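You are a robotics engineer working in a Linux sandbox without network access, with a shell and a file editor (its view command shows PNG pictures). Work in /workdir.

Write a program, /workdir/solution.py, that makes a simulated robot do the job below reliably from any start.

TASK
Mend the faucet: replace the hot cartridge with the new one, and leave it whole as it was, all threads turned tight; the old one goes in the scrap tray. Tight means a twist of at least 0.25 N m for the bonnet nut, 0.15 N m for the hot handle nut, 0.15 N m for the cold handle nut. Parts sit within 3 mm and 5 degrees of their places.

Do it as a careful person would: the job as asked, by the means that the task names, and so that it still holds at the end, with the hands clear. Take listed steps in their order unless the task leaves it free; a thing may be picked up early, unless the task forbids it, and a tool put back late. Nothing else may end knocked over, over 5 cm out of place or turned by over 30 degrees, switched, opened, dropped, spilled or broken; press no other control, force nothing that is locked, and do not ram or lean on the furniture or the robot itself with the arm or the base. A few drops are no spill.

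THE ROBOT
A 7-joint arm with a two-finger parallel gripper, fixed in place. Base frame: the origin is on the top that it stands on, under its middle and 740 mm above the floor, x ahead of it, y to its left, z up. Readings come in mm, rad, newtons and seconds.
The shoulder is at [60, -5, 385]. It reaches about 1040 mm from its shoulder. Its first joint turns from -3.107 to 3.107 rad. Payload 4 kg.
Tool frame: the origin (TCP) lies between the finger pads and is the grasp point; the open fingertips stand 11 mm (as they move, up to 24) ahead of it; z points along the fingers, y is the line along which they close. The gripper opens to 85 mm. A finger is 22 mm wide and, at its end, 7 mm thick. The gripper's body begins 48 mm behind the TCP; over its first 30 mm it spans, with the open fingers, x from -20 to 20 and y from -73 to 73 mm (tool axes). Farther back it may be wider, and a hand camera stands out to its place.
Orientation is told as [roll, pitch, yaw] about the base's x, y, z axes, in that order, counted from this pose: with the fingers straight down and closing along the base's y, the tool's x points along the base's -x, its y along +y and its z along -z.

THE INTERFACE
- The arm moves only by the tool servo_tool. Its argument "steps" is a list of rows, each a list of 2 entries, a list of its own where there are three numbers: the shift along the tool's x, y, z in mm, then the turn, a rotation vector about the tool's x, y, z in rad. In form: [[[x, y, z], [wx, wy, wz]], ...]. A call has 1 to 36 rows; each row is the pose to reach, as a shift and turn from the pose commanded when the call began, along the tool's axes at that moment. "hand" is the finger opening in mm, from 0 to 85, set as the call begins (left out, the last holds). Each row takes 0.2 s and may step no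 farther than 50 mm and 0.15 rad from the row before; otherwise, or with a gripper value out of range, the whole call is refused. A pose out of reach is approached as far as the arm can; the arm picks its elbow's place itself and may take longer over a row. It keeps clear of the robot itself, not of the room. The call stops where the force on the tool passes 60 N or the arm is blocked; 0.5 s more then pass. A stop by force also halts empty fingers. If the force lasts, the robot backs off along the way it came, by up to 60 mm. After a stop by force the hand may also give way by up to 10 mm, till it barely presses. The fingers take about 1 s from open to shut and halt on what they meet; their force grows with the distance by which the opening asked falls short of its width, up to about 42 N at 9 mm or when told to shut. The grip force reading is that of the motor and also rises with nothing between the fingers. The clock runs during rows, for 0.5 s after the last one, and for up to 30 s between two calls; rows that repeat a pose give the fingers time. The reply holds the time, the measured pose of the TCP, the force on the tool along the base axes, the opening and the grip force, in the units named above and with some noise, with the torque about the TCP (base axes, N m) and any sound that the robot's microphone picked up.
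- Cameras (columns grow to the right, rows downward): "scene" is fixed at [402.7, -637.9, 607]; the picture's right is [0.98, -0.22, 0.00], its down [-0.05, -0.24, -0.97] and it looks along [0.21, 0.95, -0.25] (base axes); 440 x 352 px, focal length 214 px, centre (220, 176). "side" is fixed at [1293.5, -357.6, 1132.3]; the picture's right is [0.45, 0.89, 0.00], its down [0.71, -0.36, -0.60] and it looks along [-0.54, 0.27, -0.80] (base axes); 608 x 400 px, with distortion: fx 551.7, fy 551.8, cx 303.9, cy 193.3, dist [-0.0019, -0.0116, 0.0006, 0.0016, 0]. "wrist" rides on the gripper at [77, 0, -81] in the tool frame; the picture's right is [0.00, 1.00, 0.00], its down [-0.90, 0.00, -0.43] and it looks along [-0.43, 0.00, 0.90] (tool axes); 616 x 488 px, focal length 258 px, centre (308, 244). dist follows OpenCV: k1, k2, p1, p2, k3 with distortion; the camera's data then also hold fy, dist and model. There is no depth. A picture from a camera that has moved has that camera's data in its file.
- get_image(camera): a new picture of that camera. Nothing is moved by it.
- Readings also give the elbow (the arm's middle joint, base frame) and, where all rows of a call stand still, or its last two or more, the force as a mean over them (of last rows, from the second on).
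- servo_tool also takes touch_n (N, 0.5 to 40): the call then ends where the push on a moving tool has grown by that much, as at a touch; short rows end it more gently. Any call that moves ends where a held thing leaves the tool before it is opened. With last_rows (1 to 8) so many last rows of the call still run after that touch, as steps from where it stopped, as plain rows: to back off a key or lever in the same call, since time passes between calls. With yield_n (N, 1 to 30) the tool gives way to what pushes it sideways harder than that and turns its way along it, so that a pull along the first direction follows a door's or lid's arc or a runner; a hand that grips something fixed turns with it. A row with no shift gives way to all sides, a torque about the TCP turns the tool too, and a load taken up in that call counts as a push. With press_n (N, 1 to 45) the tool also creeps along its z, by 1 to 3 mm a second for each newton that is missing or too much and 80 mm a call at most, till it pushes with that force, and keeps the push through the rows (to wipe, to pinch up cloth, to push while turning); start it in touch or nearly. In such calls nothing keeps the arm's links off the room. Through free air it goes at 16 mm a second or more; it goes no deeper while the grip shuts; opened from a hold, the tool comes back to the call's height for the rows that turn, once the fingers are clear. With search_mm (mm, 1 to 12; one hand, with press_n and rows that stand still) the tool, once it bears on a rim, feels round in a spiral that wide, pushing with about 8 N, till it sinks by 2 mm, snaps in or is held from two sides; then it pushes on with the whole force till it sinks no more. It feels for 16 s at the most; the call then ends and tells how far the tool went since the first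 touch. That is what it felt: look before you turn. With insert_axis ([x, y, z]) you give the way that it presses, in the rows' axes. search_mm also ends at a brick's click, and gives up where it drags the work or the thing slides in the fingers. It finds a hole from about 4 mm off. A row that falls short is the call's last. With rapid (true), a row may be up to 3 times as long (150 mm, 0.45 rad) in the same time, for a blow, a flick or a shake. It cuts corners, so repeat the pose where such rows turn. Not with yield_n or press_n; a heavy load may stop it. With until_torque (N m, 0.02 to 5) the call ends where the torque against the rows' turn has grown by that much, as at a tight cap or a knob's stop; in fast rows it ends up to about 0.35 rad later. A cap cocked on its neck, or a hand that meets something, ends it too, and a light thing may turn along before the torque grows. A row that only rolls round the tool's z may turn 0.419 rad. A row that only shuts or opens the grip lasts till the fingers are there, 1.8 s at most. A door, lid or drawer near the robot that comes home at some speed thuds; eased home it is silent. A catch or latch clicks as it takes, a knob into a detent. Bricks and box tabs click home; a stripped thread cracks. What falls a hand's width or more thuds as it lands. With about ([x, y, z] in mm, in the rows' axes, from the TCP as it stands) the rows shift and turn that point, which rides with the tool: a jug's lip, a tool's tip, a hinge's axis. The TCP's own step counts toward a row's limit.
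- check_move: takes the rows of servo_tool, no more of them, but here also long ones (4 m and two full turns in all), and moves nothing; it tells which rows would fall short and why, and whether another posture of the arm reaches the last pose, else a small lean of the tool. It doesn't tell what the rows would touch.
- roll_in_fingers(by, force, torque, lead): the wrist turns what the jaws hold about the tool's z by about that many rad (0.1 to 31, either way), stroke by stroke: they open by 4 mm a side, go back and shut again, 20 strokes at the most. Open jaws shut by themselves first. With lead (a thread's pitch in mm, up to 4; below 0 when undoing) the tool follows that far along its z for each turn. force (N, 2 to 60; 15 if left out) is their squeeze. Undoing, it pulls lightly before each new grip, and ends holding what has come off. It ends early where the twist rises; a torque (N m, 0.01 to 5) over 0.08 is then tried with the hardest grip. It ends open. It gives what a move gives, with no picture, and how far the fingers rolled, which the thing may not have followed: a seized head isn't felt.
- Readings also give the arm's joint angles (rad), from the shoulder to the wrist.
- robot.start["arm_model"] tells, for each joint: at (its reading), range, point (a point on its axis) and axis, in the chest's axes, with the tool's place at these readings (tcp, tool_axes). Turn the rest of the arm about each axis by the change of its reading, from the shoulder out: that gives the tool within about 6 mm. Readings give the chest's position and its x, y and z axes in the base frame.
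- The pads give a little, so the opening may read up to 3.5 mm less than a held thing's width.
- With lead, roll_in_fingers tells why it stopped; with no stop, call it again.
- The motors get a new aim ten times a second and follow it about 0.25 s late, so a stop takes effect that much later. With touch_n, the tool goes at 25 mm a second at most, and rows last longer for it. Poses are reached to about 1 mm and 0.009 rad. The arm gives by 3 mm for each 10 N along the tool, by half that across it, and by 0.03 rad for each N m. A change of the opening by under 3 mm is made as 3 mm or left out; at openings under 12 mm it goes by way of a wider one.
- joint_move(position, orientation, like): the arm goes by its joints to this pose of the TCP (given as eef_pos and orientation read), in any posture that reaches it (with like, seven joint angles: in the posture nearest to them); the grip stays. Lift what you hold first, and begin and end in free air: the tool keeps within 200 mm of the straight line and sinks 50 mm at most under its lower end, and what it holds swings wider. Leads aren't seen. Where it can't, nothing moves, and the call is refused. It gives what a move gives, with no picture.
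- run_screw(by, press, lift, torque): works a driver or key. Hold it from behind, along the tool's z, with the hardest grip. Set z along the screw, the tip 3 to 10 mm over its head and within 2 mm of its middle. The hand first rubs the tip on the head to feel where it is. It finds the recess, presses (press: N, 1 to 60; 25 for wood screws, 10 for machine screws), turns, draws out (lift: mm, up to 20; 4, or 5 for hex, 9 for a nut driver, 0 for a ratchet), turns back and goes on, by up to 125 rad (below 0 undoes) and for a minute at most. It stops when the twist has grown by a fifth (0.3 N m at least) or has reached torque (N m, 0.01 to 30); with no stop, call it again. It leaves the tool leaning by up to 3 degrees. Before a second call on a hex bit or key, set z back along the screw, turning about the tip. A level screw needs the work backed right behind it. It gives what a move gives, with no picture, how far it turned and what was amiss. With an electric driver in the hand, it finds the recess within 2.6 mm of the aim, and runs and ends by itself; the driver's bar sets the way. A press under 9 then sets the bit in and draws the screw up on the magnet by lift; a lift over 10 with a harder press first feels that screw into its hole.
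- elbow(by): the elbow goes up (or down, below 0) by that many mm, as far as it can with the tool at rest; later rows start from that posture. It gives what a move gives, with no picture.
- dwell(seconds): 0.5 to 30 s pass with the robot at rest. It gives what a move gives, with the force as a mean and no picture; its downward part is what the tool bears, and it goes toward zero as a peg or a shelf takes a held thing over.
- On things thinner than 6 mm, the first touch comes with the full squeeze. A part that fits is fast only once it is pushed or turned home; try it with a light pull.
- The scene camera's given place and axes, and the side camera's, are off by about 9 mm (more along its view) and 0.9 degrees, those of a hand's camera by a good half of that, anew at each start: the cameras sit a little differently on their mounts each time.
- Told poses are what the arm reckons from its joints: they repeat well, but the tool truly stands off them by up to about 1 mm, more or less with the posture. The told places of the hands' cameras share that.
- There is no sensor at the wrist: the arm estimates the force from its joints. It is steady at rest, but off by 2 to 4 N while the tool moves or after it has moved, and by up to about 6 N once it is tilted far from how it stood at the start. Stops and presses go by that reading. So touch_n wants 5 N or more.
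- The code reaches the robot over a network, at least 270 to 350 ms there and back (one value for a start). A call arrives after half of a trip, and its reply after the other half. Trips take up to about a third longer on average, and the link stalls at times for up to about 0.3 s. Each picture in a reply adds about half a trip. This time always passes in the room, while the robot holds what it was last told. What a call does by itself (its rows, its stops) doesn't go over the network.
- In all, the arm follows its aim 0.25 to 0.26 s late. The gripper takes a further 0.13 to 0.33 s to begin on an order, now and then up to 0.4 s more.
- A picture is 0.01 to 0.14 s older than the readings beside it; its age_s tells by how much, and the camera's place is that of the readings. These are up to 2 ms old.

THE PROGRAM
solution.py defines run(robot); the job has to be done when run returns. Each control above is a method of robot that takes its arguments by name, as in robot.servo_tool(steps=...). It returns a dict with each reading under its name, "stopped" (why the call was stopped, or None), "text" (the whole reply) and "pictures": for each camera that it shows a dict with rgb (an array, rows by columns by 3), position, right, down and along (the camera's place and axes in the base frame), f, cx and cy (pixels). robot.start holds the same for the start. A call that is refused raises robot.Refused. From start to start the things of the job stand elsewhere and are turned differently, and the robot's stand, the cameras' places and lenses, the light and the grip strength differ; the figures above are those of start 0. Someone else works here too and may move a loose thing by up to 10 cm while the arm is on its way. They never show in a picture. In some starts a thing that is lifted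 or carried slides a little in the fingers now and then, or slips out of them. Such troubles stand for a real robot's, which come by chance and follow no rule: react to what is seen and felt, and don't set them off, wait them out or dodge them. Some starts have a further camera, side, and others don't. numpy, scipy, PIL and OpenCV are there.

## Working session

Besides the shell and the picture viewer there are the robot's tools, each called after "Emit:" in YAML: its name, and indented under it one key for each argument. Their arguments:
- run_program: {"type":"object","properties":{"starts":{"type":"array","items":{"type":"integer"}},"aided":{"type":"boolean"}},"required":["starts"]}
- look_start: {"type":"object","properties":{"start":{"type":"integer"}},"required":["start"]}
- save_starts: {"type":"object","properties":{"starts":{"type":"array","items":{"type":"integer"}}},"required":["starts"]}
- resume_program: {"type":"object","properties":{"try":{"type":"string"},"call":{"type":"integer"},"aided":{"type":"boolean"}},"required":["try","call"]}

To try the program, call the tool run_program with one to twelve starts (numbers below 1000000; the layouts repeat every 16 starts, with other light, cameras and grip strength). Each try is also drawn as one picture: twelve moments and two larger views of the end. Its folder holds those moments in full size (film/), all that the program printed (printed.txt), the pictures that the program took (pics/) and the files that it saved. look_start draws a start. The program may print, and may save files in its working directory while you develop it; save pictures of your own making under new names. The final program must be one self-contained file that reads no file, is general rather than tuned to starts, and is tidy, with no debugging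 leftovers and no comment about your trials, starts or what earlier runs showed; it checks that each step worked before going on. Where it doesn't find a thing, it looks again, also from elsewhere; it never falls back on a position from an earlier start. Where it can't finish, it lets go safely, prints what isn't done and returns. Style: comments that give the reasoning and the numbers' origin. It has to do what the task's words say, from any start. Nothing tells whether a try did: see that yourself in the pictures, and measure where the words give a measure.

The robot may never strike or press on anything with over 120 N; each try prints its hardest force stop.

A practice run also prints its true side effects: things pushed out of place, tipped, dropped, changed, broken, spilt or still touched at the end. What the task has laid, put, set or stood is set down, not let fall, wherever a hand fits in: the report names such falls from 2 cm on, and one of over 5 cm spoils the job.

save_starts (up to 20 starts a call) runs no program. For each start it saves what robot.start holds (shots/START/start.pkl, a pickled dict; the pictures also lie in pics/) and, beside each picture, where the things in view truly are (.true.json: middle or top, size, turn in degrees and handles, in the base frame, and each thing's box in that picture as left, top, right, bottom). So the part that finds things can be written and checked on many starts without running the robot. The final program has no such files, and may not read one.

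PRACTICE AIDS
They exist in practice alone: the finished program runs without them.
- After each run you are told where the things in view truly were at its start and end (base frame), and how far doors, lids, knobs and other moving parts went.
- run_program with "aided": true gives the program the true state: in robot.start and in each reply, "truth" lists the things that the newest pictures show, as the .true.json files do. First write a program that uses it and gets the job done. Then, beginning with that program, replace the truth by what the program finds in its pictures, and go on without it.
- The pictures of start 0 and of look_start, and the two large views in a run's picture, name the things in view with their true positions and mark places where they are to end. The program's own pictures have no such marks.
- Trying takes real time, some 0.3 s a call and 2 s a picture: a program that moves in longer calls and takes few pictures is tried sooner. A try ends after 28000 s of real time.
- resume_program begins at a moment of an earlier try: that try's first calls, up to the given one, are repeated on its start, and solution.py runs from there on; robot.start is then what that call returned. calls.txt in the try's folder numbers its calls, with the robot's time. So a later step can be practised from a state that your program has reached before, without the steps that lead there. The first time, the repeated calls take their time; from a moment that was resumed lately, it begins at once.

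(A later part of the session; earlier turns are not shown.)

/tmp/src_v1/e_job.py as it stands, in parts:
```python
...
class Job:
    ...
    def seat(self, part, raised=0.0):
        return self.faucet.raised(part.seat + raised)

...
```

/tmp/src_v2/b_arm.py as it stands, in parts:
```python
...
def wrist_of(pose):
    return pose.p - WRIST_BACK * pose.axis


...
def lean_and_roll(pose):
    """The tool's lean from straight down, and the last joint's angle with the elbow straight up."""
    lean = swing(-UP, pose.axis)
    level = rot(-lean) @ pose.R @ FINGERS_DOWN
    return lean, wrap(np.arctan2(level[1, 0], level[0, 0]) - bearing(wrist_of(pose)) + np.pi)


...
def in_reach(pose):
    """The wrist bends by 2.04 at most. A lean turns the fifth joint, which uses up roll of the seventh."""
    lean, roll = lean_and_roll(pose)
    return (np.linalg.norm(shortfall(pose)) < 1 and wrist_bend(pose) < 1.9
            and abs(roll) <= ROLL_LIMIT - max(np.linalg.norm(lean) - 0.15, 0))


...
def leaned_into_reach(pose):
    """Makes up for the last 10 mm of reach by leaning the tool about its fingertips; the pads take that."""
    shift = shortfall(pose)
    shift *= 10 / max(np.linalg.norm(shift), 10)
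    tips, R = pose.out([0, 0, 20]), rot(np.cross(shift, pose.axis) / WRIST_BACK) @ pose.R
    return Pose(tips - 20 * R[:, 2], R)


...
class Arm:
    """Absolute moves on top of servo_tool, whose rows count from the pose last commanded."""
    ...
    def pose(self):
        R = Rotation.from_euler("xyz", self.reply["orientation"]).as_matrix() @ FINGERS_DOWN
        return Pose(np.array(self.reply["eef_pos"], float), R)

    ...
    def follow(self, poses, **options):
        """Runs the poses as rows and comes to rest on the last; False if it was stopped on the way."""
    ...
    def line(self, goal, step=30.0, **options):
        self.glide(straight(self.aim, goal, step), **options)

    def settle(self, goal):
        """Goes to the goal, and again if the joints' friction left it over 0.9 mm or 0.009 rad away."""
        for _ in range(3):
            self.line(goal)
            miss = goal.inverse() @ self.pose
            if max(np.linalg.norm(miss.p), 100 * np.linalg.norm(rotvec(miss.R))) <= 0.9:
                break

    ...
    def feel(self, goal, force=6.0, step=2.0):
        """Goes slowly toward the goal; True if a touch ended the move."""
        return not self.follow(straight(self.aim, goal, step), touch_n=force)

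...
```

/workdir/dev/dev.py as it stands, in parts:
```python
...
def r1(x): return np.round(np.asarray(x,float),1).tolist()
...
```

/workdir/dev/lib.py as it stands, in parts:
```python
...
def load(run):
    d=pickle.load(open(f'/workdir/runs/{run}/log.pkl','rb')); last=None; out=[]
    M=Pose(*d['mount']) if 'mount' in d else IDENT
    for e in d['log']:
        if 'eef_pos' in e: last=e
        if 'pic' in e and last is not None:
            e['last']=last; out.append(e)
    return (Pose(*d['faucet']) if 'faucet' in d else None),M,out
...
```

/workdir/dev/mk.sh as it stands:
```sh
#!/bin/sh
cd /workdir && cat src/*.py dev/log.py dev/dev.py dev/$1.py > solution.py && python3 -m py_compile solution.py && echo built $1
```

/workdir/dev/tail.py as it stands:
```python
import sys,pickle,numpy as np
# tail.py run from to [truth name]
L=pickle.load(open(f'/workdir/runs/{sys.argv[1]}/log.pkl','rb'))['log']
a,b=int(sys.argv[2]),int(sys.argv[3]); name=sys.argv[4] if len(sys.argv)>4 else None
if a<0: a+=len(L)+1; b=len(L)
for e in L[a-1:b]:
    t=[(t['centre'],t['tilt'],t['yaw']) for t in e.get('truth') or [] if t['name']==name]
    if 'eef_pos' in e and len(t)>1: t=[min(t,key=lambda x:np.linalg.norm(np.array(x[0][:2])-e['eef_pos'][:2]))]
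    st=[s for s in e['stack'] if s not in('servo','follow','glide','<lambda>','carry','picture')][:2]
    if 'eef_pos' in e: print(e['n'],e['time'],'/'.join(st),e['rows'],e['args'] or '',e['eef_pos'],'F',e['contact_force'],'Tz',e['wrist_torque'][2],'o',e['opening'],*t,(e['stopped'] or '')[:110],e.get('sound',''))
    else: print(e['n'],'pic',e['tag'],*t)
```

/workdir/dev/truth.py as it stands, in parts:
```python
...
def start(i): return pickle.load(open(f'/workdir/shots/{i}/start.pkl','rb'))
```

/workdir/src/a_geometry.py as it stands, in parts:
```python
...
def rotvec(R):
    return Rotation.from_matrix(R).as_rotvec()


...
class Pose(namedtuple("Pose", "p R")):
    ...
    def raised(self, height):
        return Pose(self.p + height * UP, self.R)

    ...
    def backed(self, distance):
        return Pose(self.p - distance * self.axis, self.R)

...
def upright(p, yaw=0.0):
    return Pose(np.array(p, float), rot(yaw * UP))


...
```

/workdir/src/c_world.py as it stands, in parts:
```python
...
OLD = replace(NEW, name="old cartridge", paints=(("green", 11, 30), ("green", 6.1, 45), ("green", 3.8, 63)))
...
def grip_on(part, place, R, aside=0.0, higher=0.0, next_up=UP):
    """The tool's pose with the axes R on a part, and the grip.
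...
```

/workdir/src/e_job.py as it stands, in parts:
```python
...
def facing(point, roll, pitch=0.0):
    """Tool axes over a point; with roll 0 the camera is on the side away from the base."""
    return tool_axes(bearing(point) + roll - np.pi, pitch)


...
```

```bash
cd /workdir; python3 dev/tail.py 022_start11 128 156 'hot cartridge' | cut -c1-250; echo; python3 dev/tail.py 022_start4 136 150 'hot cartridge' | cut -c1-250;  python3 dev/tail.py 022_start4 282 292 | cut -c1-250
```

```text
128 303.6 lift_off/take 15  [324.6, 310.1, 186.1] F [-0.3, -0.1, -2.4] Tz -0.01 o 38.8 ([324.0, 311.0, 96.0], 0, 45.0)  
129 308.9 travel/set_down 18  [330.8, 481.1, 61.2] F [0.1, -0.4, -1.5] Tz 0.28 o 38.8 ([324.0, 311.0, 96.0], 0, 45.0)  
130 310.1 line/settle 2  [330.4, 481.2, 54.3] F [0.1, 0.2, -1.0] Tz 0.29 o 38.8 ([324.0, 311.0, 96.0], 0, 45.0)  
131 313.3 feel/set_down 18 {'touch_n': 6.0} [330.6, 481.3, 36.4] F [0.2, -1.0, -0.6] Tz 0.07 o 38.8 ([324.0, 311.0, 96.0], 0, 45.0) stopped in row 12: the force on the tool changed by as much as was asked; the commanded pose now lies on the r 
132 314.9 grip/let_go 1 {'hand': 62.0} [330.6, 481.3, 36.4] F [0.4, -0.7, -0.9] Tz 0.08 o 62.0 ([324.0, 311.0, 96.0], 0, 45.0)  
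133 316.5 line/back_off 4  [331.3, 481.1, 63.2] F [0.6, -0.9, -1.3] Tz 0.07 o 62.0 ([324.0, 311.0, 96.0], 0, 45.0)  
134 pic 
135 319.6 grip/hover 1 {'hand': 37.0} [331.1, 481.1, 63.1] F [0.3, -0.9, -1.5] Tz 0.07 o 37.2  
136 324.2 travel/hover 18  [318.5, 303.5, 170.1] F [0.9, 0.2, -1.4] Tz 0.16 o 37.2  
137 325.4 line/settle 2  [318.1, 303.5, 166.0] F [0.9, 0.1, -1.5] Tz -0.03 o 37.2  
138 328.8 feel/go_round 13 {'touch_n': 8} [322.4, 307.9, 119.4] F [-0.2, 0.4, -1.9] Tz 0.23 o 37.2  
139 330.6 grip/close_on 1 {'hand': 0.0} [322.5, 307.9, 119.7] F [0.0, 0.2, -1.4] Tz 0.34 o 12.8  
140 333.6 lift_off/take 11  [323.0, 308.0, 156.2] F [0.9, 0.0, -1.9] Tz -0.03 o 12.8  
141 339.3 travel/look_from 22  [531.4, 494.0, 234.0] F [-0.5, -1.3, -1.9] Tz 0.03 o 12.8  
142 342.2 travel/look_from 10  [597.2, 547.3, 136.3] F [0.7, 0.2, -1.4] Tz -0.03 o 12.8  
143 pic  ([599.0, 550.0, 99.0], 3, 45.0)
144 345.0 travel/set_down 7  [601.8, 553.1, 92.2] F [-0.1, 0.3, -2.3] Tz 0.0 o 12.8 ([604.0, 556.0, 55.0], 4, 45.0)  
145 346.2 line/settle 2  [602.5, 552.2, 84.9] F [0.7, 0.0, -2.9] Tz -0.01 o 12.8 ([604.0, 555.0, 48.0], 4, 45.0)  
146 347.4 line/settle 2  [602.3, 552.7, 85.2] F [0.9, -0.1, -2.5] Tz 0.03 o 12.8 ([604.0, 556.0, 48.0], 4, 45.0)  
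147 349.6 feel/set_down 18 {'touch_n': 6.0} [602.6, 553.3, 80.9] F [1.0, 0.4, -2.2] Tz 0.15 o 12.8 ([604.0, 555.0, 44.0], 1, 45.0) stopped in row 7: the force on the tool changed by as much as was asked; the commanded pose now lies on the ro 
148 352.4 wait/persist 0 {'seconds': 2} [602.2, 552.5, 80.8] F [1.0, 0.2, -2.5] Tz 0.12 o 12.8 ([604.0, 555.0, 44.0], 1, 45.0)  
149 356.6 lift_off/free_hand 9  [599.4, 549.7, 143.4] F [1.9, -0.2, -1.8] Tz 0.0 o 12.8 ([601.0, 552.0, 106.0], 1, 45.0)  
150 361.0 travel/set_down 15  [413.3, 564.2, 87.9] F [0.7, 0.4, -3.1] Tz 0.03 o 12.8 ([414.0, 565.0, 51.0], 1, 45.0)  
151 362.2 line/settle 2  [413.0, 563.1, 80.9] F [0.9, 0.7, -2.4] Tz 0.21 o 12.8 ([414.0, 564.0, 44.0], 1, 45.0)  
152 363.4 line/settle 2  [413.5, 564.2, 81.0] F [0.5, 0.6, -2.5] Tz 0.19 o 12.8 ([414.0, 566.0, 44.0], 1, 45.0)  
153 365.5 feel/set_down 18 {'touch_n': 6.0} [413.5, 563.9, 76.9] F [0.5, -0.6, -1.9] Tz 0.13 o 12.8 ([414.0, 566.0, 40.0], 1, 45.0) stopped in row 6: the force on the tool changed by as much as was asked; the commanded pose now lies on the ro 
154 368.3 wait/persist 0 {'seconds': 2} [413.4, 564.1, 76.9] F [0.7, -0.6, -1.9] Tz 0.14 o 12.8 ([414.0, 566.0, 40.0], 1, 45.0)  
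155 372.9 lift_off/free_hand 10  [412.9, 564.0, 140.4] F [0.6, -0.1, -3.4] Tz -0.14 o 12.8 ([413.0, 566.0, 103.0], 1, 45.0)  
156 375.7 travel/set_down 7  [413.0, 563.6, 88.3] F [-0.5, 1.4, -2.6] Tz -0.08 o 12.8 ([414.0, 565.0, 51.0], 1, 45.0)  

136 359.2 grip/let_go 1 {'hand': 62.0} [444.1, -262.5, 37.1] F [-1.6, -0.7, 2.3] Tz 0.04 o 62.1  
137 360.9 line/back_off 4  [444.5, -262.4, 63.9] F [-2.0, -2.3, -1.5] Tz -0.02 o 62.1  
138 pic 
139 364.0 grip/hover 1 {'hand': 37.0} [444.5, -262.4, 63.7] F [-2.0, -2.3, -1.6] Tz 0.0 o 37.3  
140 369.3 travel/hover 21  [680.0, -310.2, 170.2] F [-0.7, -2.0, 0.3] Tz -0.2 o 37.3  
141 370.6 line/settle 2  [679.8, -311.0, 165.9] F [-0.8, -2.0, 1.3] Tz -0.2 o 37.3  
142 371.9 line/settle 2  [679.7, -311.1, 166.5] F [1.3, -2.5, 1.3] Tz -0.2 o 37.3  
143 375.6 feel/go_round 14 {'touch_n': 8} [679.7, -310.9, 117.8] F [-0.5, -1.7, 1.9] Tz -0.1 o 37.3  
144 377.3 grip/close_on 1 {'hand': 0.0} [679.8, -310.9, 118.1] F [-0.6, -2.4, 2.1] Tz 0.01 o 12.7  
145 380.4 lift_off/take 11  [677.6, -308.9, 119.5] F [19.1, -11.1, -18.3] Tz -0.13 o 12.7  
146 383.4 travel/look_from 22  [685.9, -314.6, 252.5] F [-0.8, -1.7, 3.7] Tz -0.12 o 0.0 stopped in row 5: the held thing left the tool; the commanded pose is now the measured one 
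147 386.2 wait/persist 0 {'seconds': 2} [682.4, -313.1, 238.6] F [-0.5, -0.3, 1.1] Tz -0.01 o 0.0  
148 387.7 grip/free_hand 1 {'hand': 20.0} [682.4, -313.1, 238.6] F [-0.4, -0.2, 1.2] Tz 0.01 o 20.0  
149 389.8 line/back_off 6  [681.6, -312.1, 283.6] F [-0.4, 0.0, -1.5] Tz 0.1 o 20.0  
150 391.0 line/settle 2  [683.4, -314.4, 297.3] F [-2.0, -1.7, -0.1] Tz 0.16 o 20.0  
282 788.4 travel/look_from 14  [400.5, 104.8, 194.6] F [-2.0, -0.1, 0.1] Tz -0.17 o 20.0  
283 pic 
284 793.1 travel/look_from 16  [405.7, 116.6, 194.5] F [-1.9, -0.4, -1.5] Tz -0.2 o 20.0  
285 pic 
286 797.8 travel/look_from 16  [394.4, 123.6, 194.5] F [-0.3, -1.9, -1.0] Tz -0.06 o 20.0  
287 pic 
288 808.1 travel/look_from 22  [424.5, -184.6, 313.1] F [-2.0, 1.3, -1.1] Tz -0.12 o 20.0  
289 813.1 travel/look_from 22  [184.8, -383.6, 303.7] F [-1.7, -2.1, 0.5] Tz -0.05 o 20.0 stopped in row 17: the arm was blocked (forearm on something outside); the commanded pose is now the measured  
290 816.0 wait/persist 0 {'seconds': 2} [184.8, -383.6, 303.8] F [-1.2, -2.0, 0.5] Tz -0.05 o 20.0  
291 817.7 grip/free_hand 1 {'hand': 40.0} [184.8, -383.6, 303.8] F [-1.6, -2.2, 0.4] Tz -0.05 o 40.0  
292 819.3 line/back_off 6  [179.8, -377.3, 318.0] F [-2.4, -2.3, -0.6] Tz 0.1 o 40.0 stopped in row 4: the arm was blocked (forearm on something outside); the commanded pose is now the measured o 
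```

View /workdir/runs/022_start4/film.png

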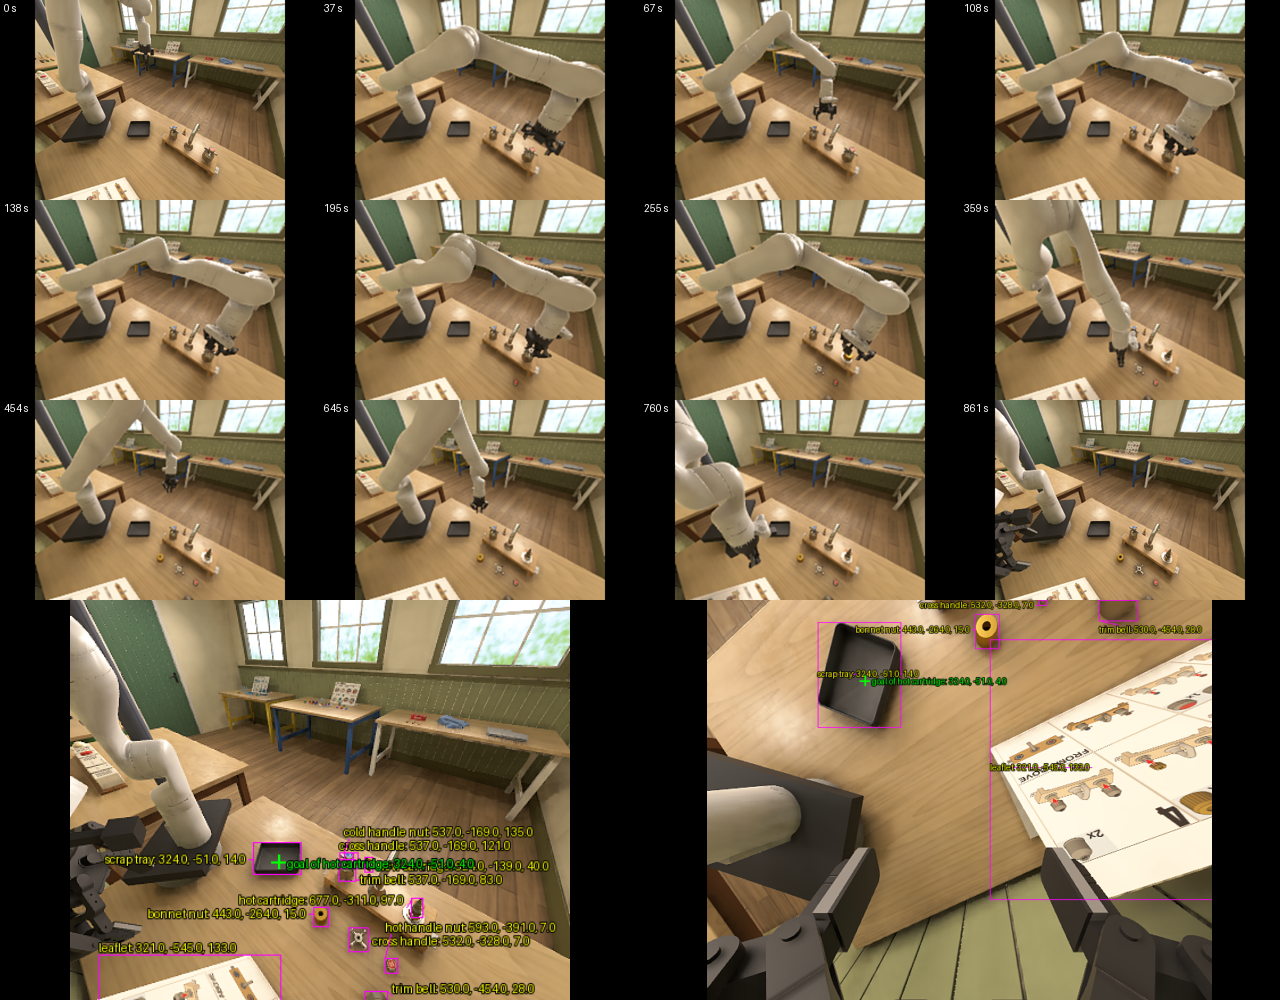

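```bash
cd /workdir
python3 - <<'E'
import pickle,numpy as np
for run,ns in (('022_start4',(144,145,146,289)),('022_start11',(139,140))):
    d=pickle.load(open(f'/workdir/runs/{run}/log.pkl','rb')); print(run,'edge',d['edge'],d['faucet'][0].round(),d['leaflet'] and d['leaflet'][0].round())
    for n in ns:
        e=d['log'][n-1]; print(n,e['orientation'],e['joint angles'],e['elbow'],e['grasp_force'],e['wrist_torque'])
print(d['log'][139]['text'][:900])
for run in ('022_start9','022_start10','020_start3','020_start5','021_start0'):
    d=pickle.load(open(f'/workdir/runs/{run}/log.pkl','rb')); print(run,d['edge'],[ (e['grasp_force']) for e in d['log'] if 'close_on' in e['stack'] and abs(e['opening']-12.8)<1])
E
cat > dev/t7.py <<'E'
def run(robot):
    arm=Arm(robot); start=arm.aim
    for h in range(3,34,3):
        arm.follow([leaned_into_reach(start.raised(h))],**OPT)
        r=arm.reply; print(h,r1(arm.pose.p-start.p),r['contact_force'],r['wrist_torque'],r['opening'],np.round(rotvec(arm.pose.R@start.R.T),3),(r['stopped'] or '')[:40])
    robot.get_image(camera='wrist')
OPT={}
E
sh dev/mk.sh t7
```

```text
022_start4 edge -160.0 [ 680. -310.    0.] [ 394. -480.    0.]
144 [0.0, 0.004, 2.627] [-0.536, 1.234, -0.25, 0.677, 0.25, 1.244, -0.143] [397.9, -207.0, 525.0] 29.5 [0.24, -0.11, 0.01]
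145 [0.002, -0.012, 2.623] [-0.532, 1.239, -0.246, 0.66, 0.244, 1.274, -0.143] [398.9, -206.1, 524.0] 29.0 [-0.14, -0.42, -0.13]
146 [-0.009, 0.047, 2.618] [-0.529, 1.1, -0.25, 0.541, 0.218, 1.468, -0.122] [380.1, -192.9, 577.1] 22.3 [0.29, 0.03, -0.12]
289 [0.044, 0.264, -2.897] [-1.381, 0.325, 0.108, 1.861, -0.365, 0.986, 1.929] [80.2, -134.0, 783.0] 0.0 [0.43, -0.13, -0.05]
022_start11 edge -160.0 [325. 310.   0.] [ 82. 347.   0.]
139 [0.004, 0.148, -2.36] [0.798, 0.649, -0.105, 2.149, 0.384, 0.215, -0.464] [240.9, 178.1, 720.1] 40.1 [0.04, 0.29, 0.34]
140 [-0.002, 0.152, -2.36] [0.735, 0.56, -0.182, 2.129, 0.351, 0.326, -0.426] [229.0, 145.2, 742.1] 39.3 [0.11, 0.29, -0.03]
time: 333.6
eef_pos: [323.0, 308.0, 156.2]
orientation: [-0.002, 0.152, -2.36]
contact_force: [0.9, 0.0, -1.9]
wrist_torque: [0.11, 0.29, -0.03]
opening: 12.8
grasp_force: 39.3
joint angles: [0.735, 0.56, -0.182, 2.129, 0.351, 0.326, -0.426]
elbow: [229.0, 145.2, 742.1]
joints allow a turn about the tool's z of: [4.189, -4.363]
chest position: [0.1, 0.1, 384.8]
chest axes: [[1.0, 0.0, 0.0], [0.0, 1.0, 0.0], [0.0, 0.0, 1.0]]
022_start9 -157.0 [36.8, 37.1, 37.0]
022_start10 -159.0 [40.7, 41.3]
020_start3 -159.0 [33.0, 32.9]
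020_start5 -160.0 [37.3, 36.5, 36.8]
021_start0 -160.0 [41.8, 41.6]
built t7
```

Emit:
resume_program:
  try: "022_start4"
  call: 144

```text
start 4: the program ran to its end; ended at 392 s after 12 calls; force stops 0; side effects: faucet worn cartridge is still touched; picture: runs/023_start4/film.png
truly, at the start (base frame, mm): new cartridge middle [624.0, -139.0, 40.0], turned 163.0 degrees; trim bell middle [679.0, -312.0, 83.0], turned 135.0 degrees; cross handle middle [679.0, -312.0, 121.0], turned 135.0 degrees; trim bell middle [537.0, -169.0, 83.0], turned 135.0 degrees; cross handle middle [537.0, -169.0, 121.0], turned 135.0 degrees; hot handle nut middle [679.0, -312.0, 135.0], turned 135.0 degrees; cold handle nut middle [537.0, -169.0, 135.0], turned 135.0 degrees; scrap tray inside top [324.0, -51.0, 4.0], turned 173.0 degrees; scrap tray middle [324.0, -51.0, 14.0], turned 173.0 degrees
truly, at the end (base frame, mm): new cartridge middle [624.0, -139.0, 40.0], turned 163.0 degrees; trim bell middle [530.0, -454.0, 28.0], turned 135.0 degrees; cross handle middle [532.0, -328.0, 7.0], turned 30.0 degrees; trim bell middle [537.0, -169.0, 83.0], turned 135.0 degrees; cross handle middle [537.0, -169.0, 121.0], turned 135.0 degrees; bonnet nut middle [443.0, -264.0, 15.0], turned 101.0 degrees; hot handle nut middle [593.0, -391.0, 7.0], turned 9.0 degrees; cold handle nut middle [537.0, -169.0, 135.0], turned 135.0 degrees; hot cartridge middle [677.0, -310.0, 97.0], turned 136.0 degrees; scrap tray inside top [324.0, -51.0, 4.0], turned 173.0 degrees; leaflet middle [321.0, -545.0, 133.0], turned 130.0 degrees
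3 [0.0, 0.0, 0.0] [1.6, -3.2, -3.7] [0.12, -0.14, -0.05] 12.7 [-0.001 -0.002 -0.   ] 
6 [0.0, 0.1, 0.1] [2.6, -3.9, -9.0] [0.11, -0.23, -0.09] 12.7 [-0.001 -0.002 -0.002] 
9 [-0.4, 0.3, 0.2] [4.1, -4.4, -10.6] [0.07, -0.27, -0.12] 12.7 [-0.001 -0.002 -0.004] 
12 [-1.1, 0.7, 0.2] [5.5, -5.7, -12.5] [0.17, -0.36, -0.17] 12.7 [ 0.     0.    -0.002] 
15 [-1.2, 0.7, 0.2] [6.2, -6.5, -12.8] [0.15, -0.37, -0.14] 12.7 [ 0.     0.001 -0.004] 
18 [-1.9, 1.1, 0.8] [6.1, -6.8, -13.3] [0.16, -0.4, -0.14] 12.7 [ 0.001  0.003 -0.004] 
21 [-2.2, 1.2, 1.0] [7.5, -7.3, -14.0] [0.23, -0.42, -0.16] 12.7 [ 0.003  0.005 -0.004] 
24 [-2.2, 1.2, 1.0] [10.1, -8.6, -14.9] [0.16, -0.48, -0.13] 12.7 [ 0.004  0.007 -0.004] 
27 [-2.2, 1.3, 1.1] [12.3, -9.5, -16.2] [0.09, -0.49, -0.15] 12.7 [ 0.002  0.008 -0.004] 
30 [-2.2, 1.4, 1.3] [13.9, -10.5, -16.6] [0.09, -0.47, -0.14] 12.7 [ 0.003  0.01  -0.004] 
33 [-2.5, 1.8, 1.6] [16.1, -11.5, -17.7] [0.06, -0.47, -0.15] 12.7 [ 0.004  0.011 -0.004]
```

```bash
cd /workdir; python3 - <<'E'
import pickle,numpy as np,glob
for f in sorted(glob.glob('runs/01[789]*/log.pkl')+glob.glob('runs/02[012]*/log.pkl')):
    L=pickle.load(open(f,'rb'))['log']
    for i,e in enumerate(L):
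        if 'opening' in e and abs(e['opening']-12.8)<0.6 and e['grasp_force']>20 and 110<e['eef_pos'][2]<125:
            print(f[5:-8],e['n'],e['eef_pos'],e['grasp_force'],e['orientation'][:2])
            for x in L[i+1:i+3]:
                if 'eef_pos' in x: print('     ',x['rows'],x['args'],x['eef_pos'],x['contact_force'],x['opening'],x.get('sound',''))
            break
E
grep -n "def pull\|def extract\|old" /tmp/src_v1/e_job.py | head -20
```

```text
017_start0 164 [442.4, 39.7, 120.3] 41.6 [-0.002, 0.299]
      11 {} [442.1, 39.9, 155.9] [-0.9, -0.7, -1.6] 12.8 
018_start1 166 [449.6, -110.0, 118.3] 38.0 [0.0, 0.0]
      11 {} [449.9, -110.0, 154.4] [0.5, 0.7, -0.9] 12.8 
018_start10 168 [299.5, -10.0, 118.1] 40.8 [0.0, -0.012]
      11 {} [299.6, -9.4, 153.8] [-2.2, -2.0, 0.2] 12.7 
018_start11 165 [321.7, 307.1, 119.3] 39.2 [-0.002, 0.148]
      11 {} [321.9, 307.0, 155.2] [0.9, -1.3, -1.1] 12.8 
018_start2 164 [399.2, 40.3, 118.5] 39.0 [0.004, -0.005]
      11 {} [399.0, 40.5, 154.1] [0.1, -0.7, -1.3] 12.7 
018_start9 163 [392.4, 167.8, 119.1] 37.3 [0.004, 0.15]
      11 {} [392.5, 168.2, 154.7] [0.4, -0.5, -1.7] 12.8 
020_start3 143 [399.0, 39.9, 118.2] 33.0 [0.002, 0.007]
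      11 {} [398.9, 39.5, 154.4] [0.3, 0.2, 1.2] 12.9 
      22 {} [672.2, 128.7, 234.3] [-1.0, -1.0, 2.1] 12.9 
020_start5 227 [348.9, -10.7, 117.7] 37.3 [-0.003, 0.0]
      11 {} [348.6, -10.5, 153.9] [0.6, 0.3, 0.5] 12.9 
      22 {} [635.0, 48.4, 235.1] [1.3, -1.6, 0.3] 12.9 
021_start0 194 [444.8, 40.0, 120.1] 41.8 [0.002, 0.298]
      11 {} [444.2, 39.7, 156.3] [-2.6, -0.4, -0.7] 12.8 
      18 {} [640.6, 55.9, 236.3] [-2.4, -1.1, -1.6] 12.8 
022_start10 202 [299.0, -9.6, 118.3] 40.7 [-0.002, -0.009]
      11 {} [299.4, -9.8, 154.3] [-1.3, -2.6, -0.9] 12.7 
      22 {} [562.1, 81.9, 236.2] [-1.7, -0.8, 0.8] 12.7 
022_start11 139 [322.5, 307.9, 119.7] 40.1 [0.004, 0.148]
      11 {} [323.0, 308.0, 156.2] [0.9, 0.0, -1.9] 12.8 
      22 {} [531.4, 494.0, 234.0] [-0.5, -1.3, -1.9] 12.8 
022_start4 144 [679.8, -310.9, 118.1] 29.5 [0.0, 0.004]
      11 {} [677.6, -308.9, 119.5] [19.1, -11.1, -18.3] 12.7 
      22 {} [685.9, -314.6, 252.5] [-0.8, -1.7, 3.7] 0.0 
022_start9 141 [393.3, 167.6, 119.5] 36.8 [0.004, 0.15]
      11 {} [393.3, 167.9, 155.5] [1.4, 0.1, -2.4] 12.8 
      22 {} [610.9, 343.1, 234.2] [1.3, -2.2, 0.1] 12.8 
59:    def stance(self, part, place, hold, keep_yaw=False):
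60:        """The best tool pose for holding the part at the place, and the room that it leaves the hand."""
65:            pose = leaned_into_reach(place.spun(spin, place.p) @ hold.inverse())
138:            view.camera = view.told @ self.mount_error
155:    def check_hold(self):
167:    def take_hold(self, part):
188:        return leaned_into_reach(upright(place.p, bearing(place.p) + roll - np.pi) @ part.hold().inverse())
230:            self.check_hold()
239:        self.check_hold()
242:    def parking(self, part, hold, yaw):
244:            if self.stance(part, upright(spot, yaw), hold)[1] >= 10:
252:            self.reach_for(part, self.stance(part, self.places[part], part.hold())[0])
253:            self.take_hold(part)
257:    def tray_stance(self, hold):
258:        """The place nearest to the tray's middle where the old cartridge can be stood in this hold."""
262:            if self.stance(OLD, place, hold)[1] >= 8:
266:    def scrap_old(self):
268:            pose, room = self.stance(OLD, self.places[OLD], OLD.hold(pitch))
269:            if room >= 5 and self.tray_stance(OLD.hold(pitch)):
274:        self.take_hold(OLD)
```

```bash
cd /workdir; python3 dev/tail.py 018_start11 165 176 'hot cartridge' | cut -c1-200; python3 - <<'E'
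import json,numpy as np,glob,pickle
for s in range(16):
    T={}
    for f in glob.glob(f'shots/{s}/pics/*.true.json'):
        d=json.load(open(f)); d=d['things'] if isinstance(d,dict) and 'things' in d else d
        for t in d if isinstance(d,list) else []:
            T[t['name']]=t.get('centre',t.get('top'))
    r=lambda n: round(np.hypot(T[n][0]-60,T[n][1])) if n in T else None
    print(s,r('hot handle nut'),r('cold handle nut'),r('new cartridge'),r('scrap tray inside'),end=' | ')
print()
for f in sorted(glob.glob('runs/02[012]*/log.pkl')):
    L=pickle.load(open(f,'rb'))['log']
    for e in L:
        if e.get('grip') and e['grip'][0]=='old cartridge':
            t=[t for t in e['truth'] or [] if t['name']=='hot cartridge']
            p=[x for x in L[:e['n']] if 'eef_pos' in x][-1]
            if t: print(f[5:-8],round(p['eef_pos'][2]-t[0]['centre'][2],1),t[0]['tilt'])
            break
E
```

```text
165 329.1 grip/close_on 1 {'hand': 0.0} [321.7, 307.1, 119.3] F [1.1, -0.7, -1.4] Tz -0.05 o 12.8 ([324.0, 311.0, 96.0], 0, 45.0)  
166 pic gripped:old cartridge ([324.0, 311.0, 96.0], 0, 45.0)
167 332.6 lift_off/scrap_old 11  [321.9, 307.0, 155.2] F [0.9, -1.3, -1.1] Tz -0.15 o 12.8 ([324.0, 311.0, 131.0], 0, 45.0)  
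168 pic lifted:old cartridge ([324.0, 311.0, 131.0], 0, 45.0)
169 339.2 travel/set_down 22  [539.7, 502.5, 243.0] F [-0.4, -1.3, -1.8] Tz 0.05 o 12.8 ([544.0, 505.0, 219.0], 2, 20.0)  
170 342.2 travel/set_down 11  [594.4, 550.8, 106.5] F [1.0, 0.5, -1.4] Tz -0.05 o 12.8 ([598.0, 553.0, 83.0], 2, 23.0)  
171 pic over spot:old cartridge ([598.0, 553.0, 83.0], 2, 23.0)
172 344.4 line/set_down 4  [594.6, 551.4, 76.5] F [0.1, 0.4, -2.8] Tz 0.02 o 12.8 ([599.0, 553.0, 53.0], 2, 23.0)  
173 346.8 feel/set_down 11 {'touch_n': 6.0} [594.3, 550.9, 67.5] F [-0.2, -0.4, -1.4] Tz 0.01 o 12.8 ([598.0, 553.0, 44.0], 2, 22.0) stopped in row 8: the force on the tool changed by as much as was a
174 pic down:old cartridge ([598.0, 553.0, 44.0], 2, 22.0)
175 348.9 grip/let_go 1 {'hand': 36.0} [594.3, 550.9, 67.4] F [-0.2, -0.4, -1.6] Tz 0.01 o 36.5 ([599.0, 554.0, 44.0], 0, 24.0)  
176 pic released:old cartridge ([599.0, 554.0, 44.0], 0, 24.0)
0 391 592 692 837 | 1 404 601 754 769 | 2 341 542 620 765 | 3 341 542 650 773 | 4 693 506 581 269 | 5 289 491 750 668 | 6 292 493 464 669 | 7 309 503 627 656 | 8 339 541 704 718 | 9 375 571 423 783 | 10 239 441 533 645 | 11 408 609 478 814 | 12 391 592 747 823 | 13 443 644 738 788 | 14 344 544 745 740 | 15 339 541 774 706 | 
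020_start3 22.7 2
020_start5 21.6 0
021_start0 15.8 86
022_start10 22.5 0
022_start11 37.3 3
022_start9 23.7 1
```

```bash
cd /workdir; cat > dev/t7.py <<'E'
def run(robot):
    arm=Arm(robot); seat=upright([679.8,-310.6,56])
    pose,grip=grip_on(OLD,seat,facing(seat.p,np.pi,LEAN)); print(pose.p,pose.axis,lean_and_roll(pose))
    pose,grip=max((grip_on(OLD,seat,facing(seat.p,r,l)) for r in (0,) for l in (LEAN,-LEAN)),key=lambda o:-np.linalg.norm(wrist_of(o[0])[:2]))
    print(pose.p,pose.axis,lean_and_roll(pose),in_reach(pose))
    arm.line(pose.backed(50)); arm.settle(pose.backed(45)); arm.feel(pose,8,4); arm.grip(0); start=arm.aim
    for h in range(3,34,3):
        arm.follow([start.raised(h)],**OPT)
        r=arm.reply; print(h,r1(arm.pose.p-start.p),r['contact_force'],r['wrist_torque'],r['opening'],np.round(rotvec(arm.pose.R@start.R.T),3),(r['stopped'] or '')[:40])
    robot.get_image(camera='wrist')
OPT={}; LEAN=0.6
E
sh dev/mk.sh t7
```

```text
built t7
```

Emit:
resume_program:
  try: "022_start4"
  call: 142

```text
start 4: the program ran to its end; ended at 397 s after 16 calls; force stops 0; side effects: faucet worn cartridge is still touched; picture: runs/024_start4/film.png
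truly, at the start (base frame, mm): new cartridge middle [624.0, -139.0, 40.0], turned 163.0 degrees; trim bell middle [679.0, -312.0, 83.0], turned 135.0 degrees; cross handle middle [679.0, -312.0, 121.0], turned 135.0 degrees; trim bell middle [537.0, -169.0, 83.0], turned 135.0 degrees; cross handle middle [537.0, -169.0, 121.0], turned 135.0 degrees; hot handle nut middle [679.0, -312.0, 135.0], turned 135.0 degrees; cold handle nut middle [537.0, -169.0, 135.0], turned 135.0 degrees; scrap tray inside top [324.0, -51.0, 4.0], turned 173.0 degrees; scrap tray middle [324.0, -51.0, 14.0], turned 173.0 degrees
truly, at the end (base frame, mm): new cartridge middle [624.0, -139.0, 40.0], turned 163.0 degrees; trim bell middle [530.0, -454.0, 28.0], turned 135.0 degrees; cross handle middle [532.0, -328.0, 7.0], turned 30.0 degrees; trim bell middle [537.0, -169.0, 83.0], turned 135.0 degrees; cross handle middle [537.0, -169.0, 121.0], turned 135.0 degrees; bonnet nut middle [443.0, -264.0, 15.0], turned 101.0 degrees; hot handle nut middle [593.0, -391.0, 7.0], turned 9.0 degrees; cold handle nut middle [537.0, -169.0, 135.0], turned 135.0 degrees; hot cartridge middle [679.0, -313.0, 128.0], turned 136.0 degrees; scrap tray inside top [324.0, -51.0, 4.0], turned 173.0 degrees; leaflet middle [321.0, -545.0, 133.0], turned 130.0 degrees
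[ 688.4820208  -314.95081585  120.30928567] [-0.48480185  0.24294846 -0.84020427] (array([ 0.2567773,  0.5123972, -0.       ]), np.float64(-3.141592653589793))
[ 670.71794964 -306.04871758  120.01191257] [ 0.50480333 -0.25297179 -0.82533561] (array([-0.26881271, -0.53641377,  0.        ]), np.float64(0.0)) True
3 [0.1, 0.4, -0.0] [1.6, -1.4, -5.9] [0.02, -0.23, -0.13] 12.7 [0.004 0.004 0.005] 
6 [0.1, 0.4, 0.1] [2.4, -1.7, -11.5] [0.03, -0.18, -0.08] 12.7 [0.005 0.006 0.005] 
9 [-1.3, 0.9, 0.4] [4.5, -3.7, -14.7] [0.26, 0.05, -0.01] 12.7 [0.007 0.011 0.003] 
12 [-2.1, 1.3, 1.3] [3.7, -2.4, -16.7] [0.33, 0.18, -0.1] 12.7 [0.004 0.009 0.006] 
15 [-1.8, 0.4, 6.0] [-1.4, 0.3, -18.6] [0.12, -0.09, -0.15] 12.7 [0.007 0.013 0.004] 
18 [-0.3, 0.3, 13.4] [-1.1, -0.7, -13.6] [0.1, -0.14, -0.25] 12.7 [0.002 0.007 0.005] 
21 [-0.7, 0.0, 19.6] [0.4, -1.3, 1.6] [0.38, 0.19, 0.05] 12.7 [-0.001  0.001  0.005] 
24 [-0.8, 0.3, 23.3] [-1.7, -1.3, -0.7] [0.21, -0.19, 0.03] 12.7 [-0.002 -0.001  0.004] 
27 [-0.5, 0.0, 27.2] [-0.4, -1.4, -2.1] [0.21, -0.14, 0.03] 12.7 [-0.002 -0.001  0.004] 
30 [-0.5, 0.0, 30.0] [-0.1, -2.4, -3.3] [0.31, -0.25, 0.07] 12.7 [-0.002 -0.001  0.004] 
33 [-0.4, 0.0, 32.9] [-1.0, -3.0, -2.4] [0.43, -0.28, 0.21] 12.7 [-0.002 -0.001  0.004]
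```

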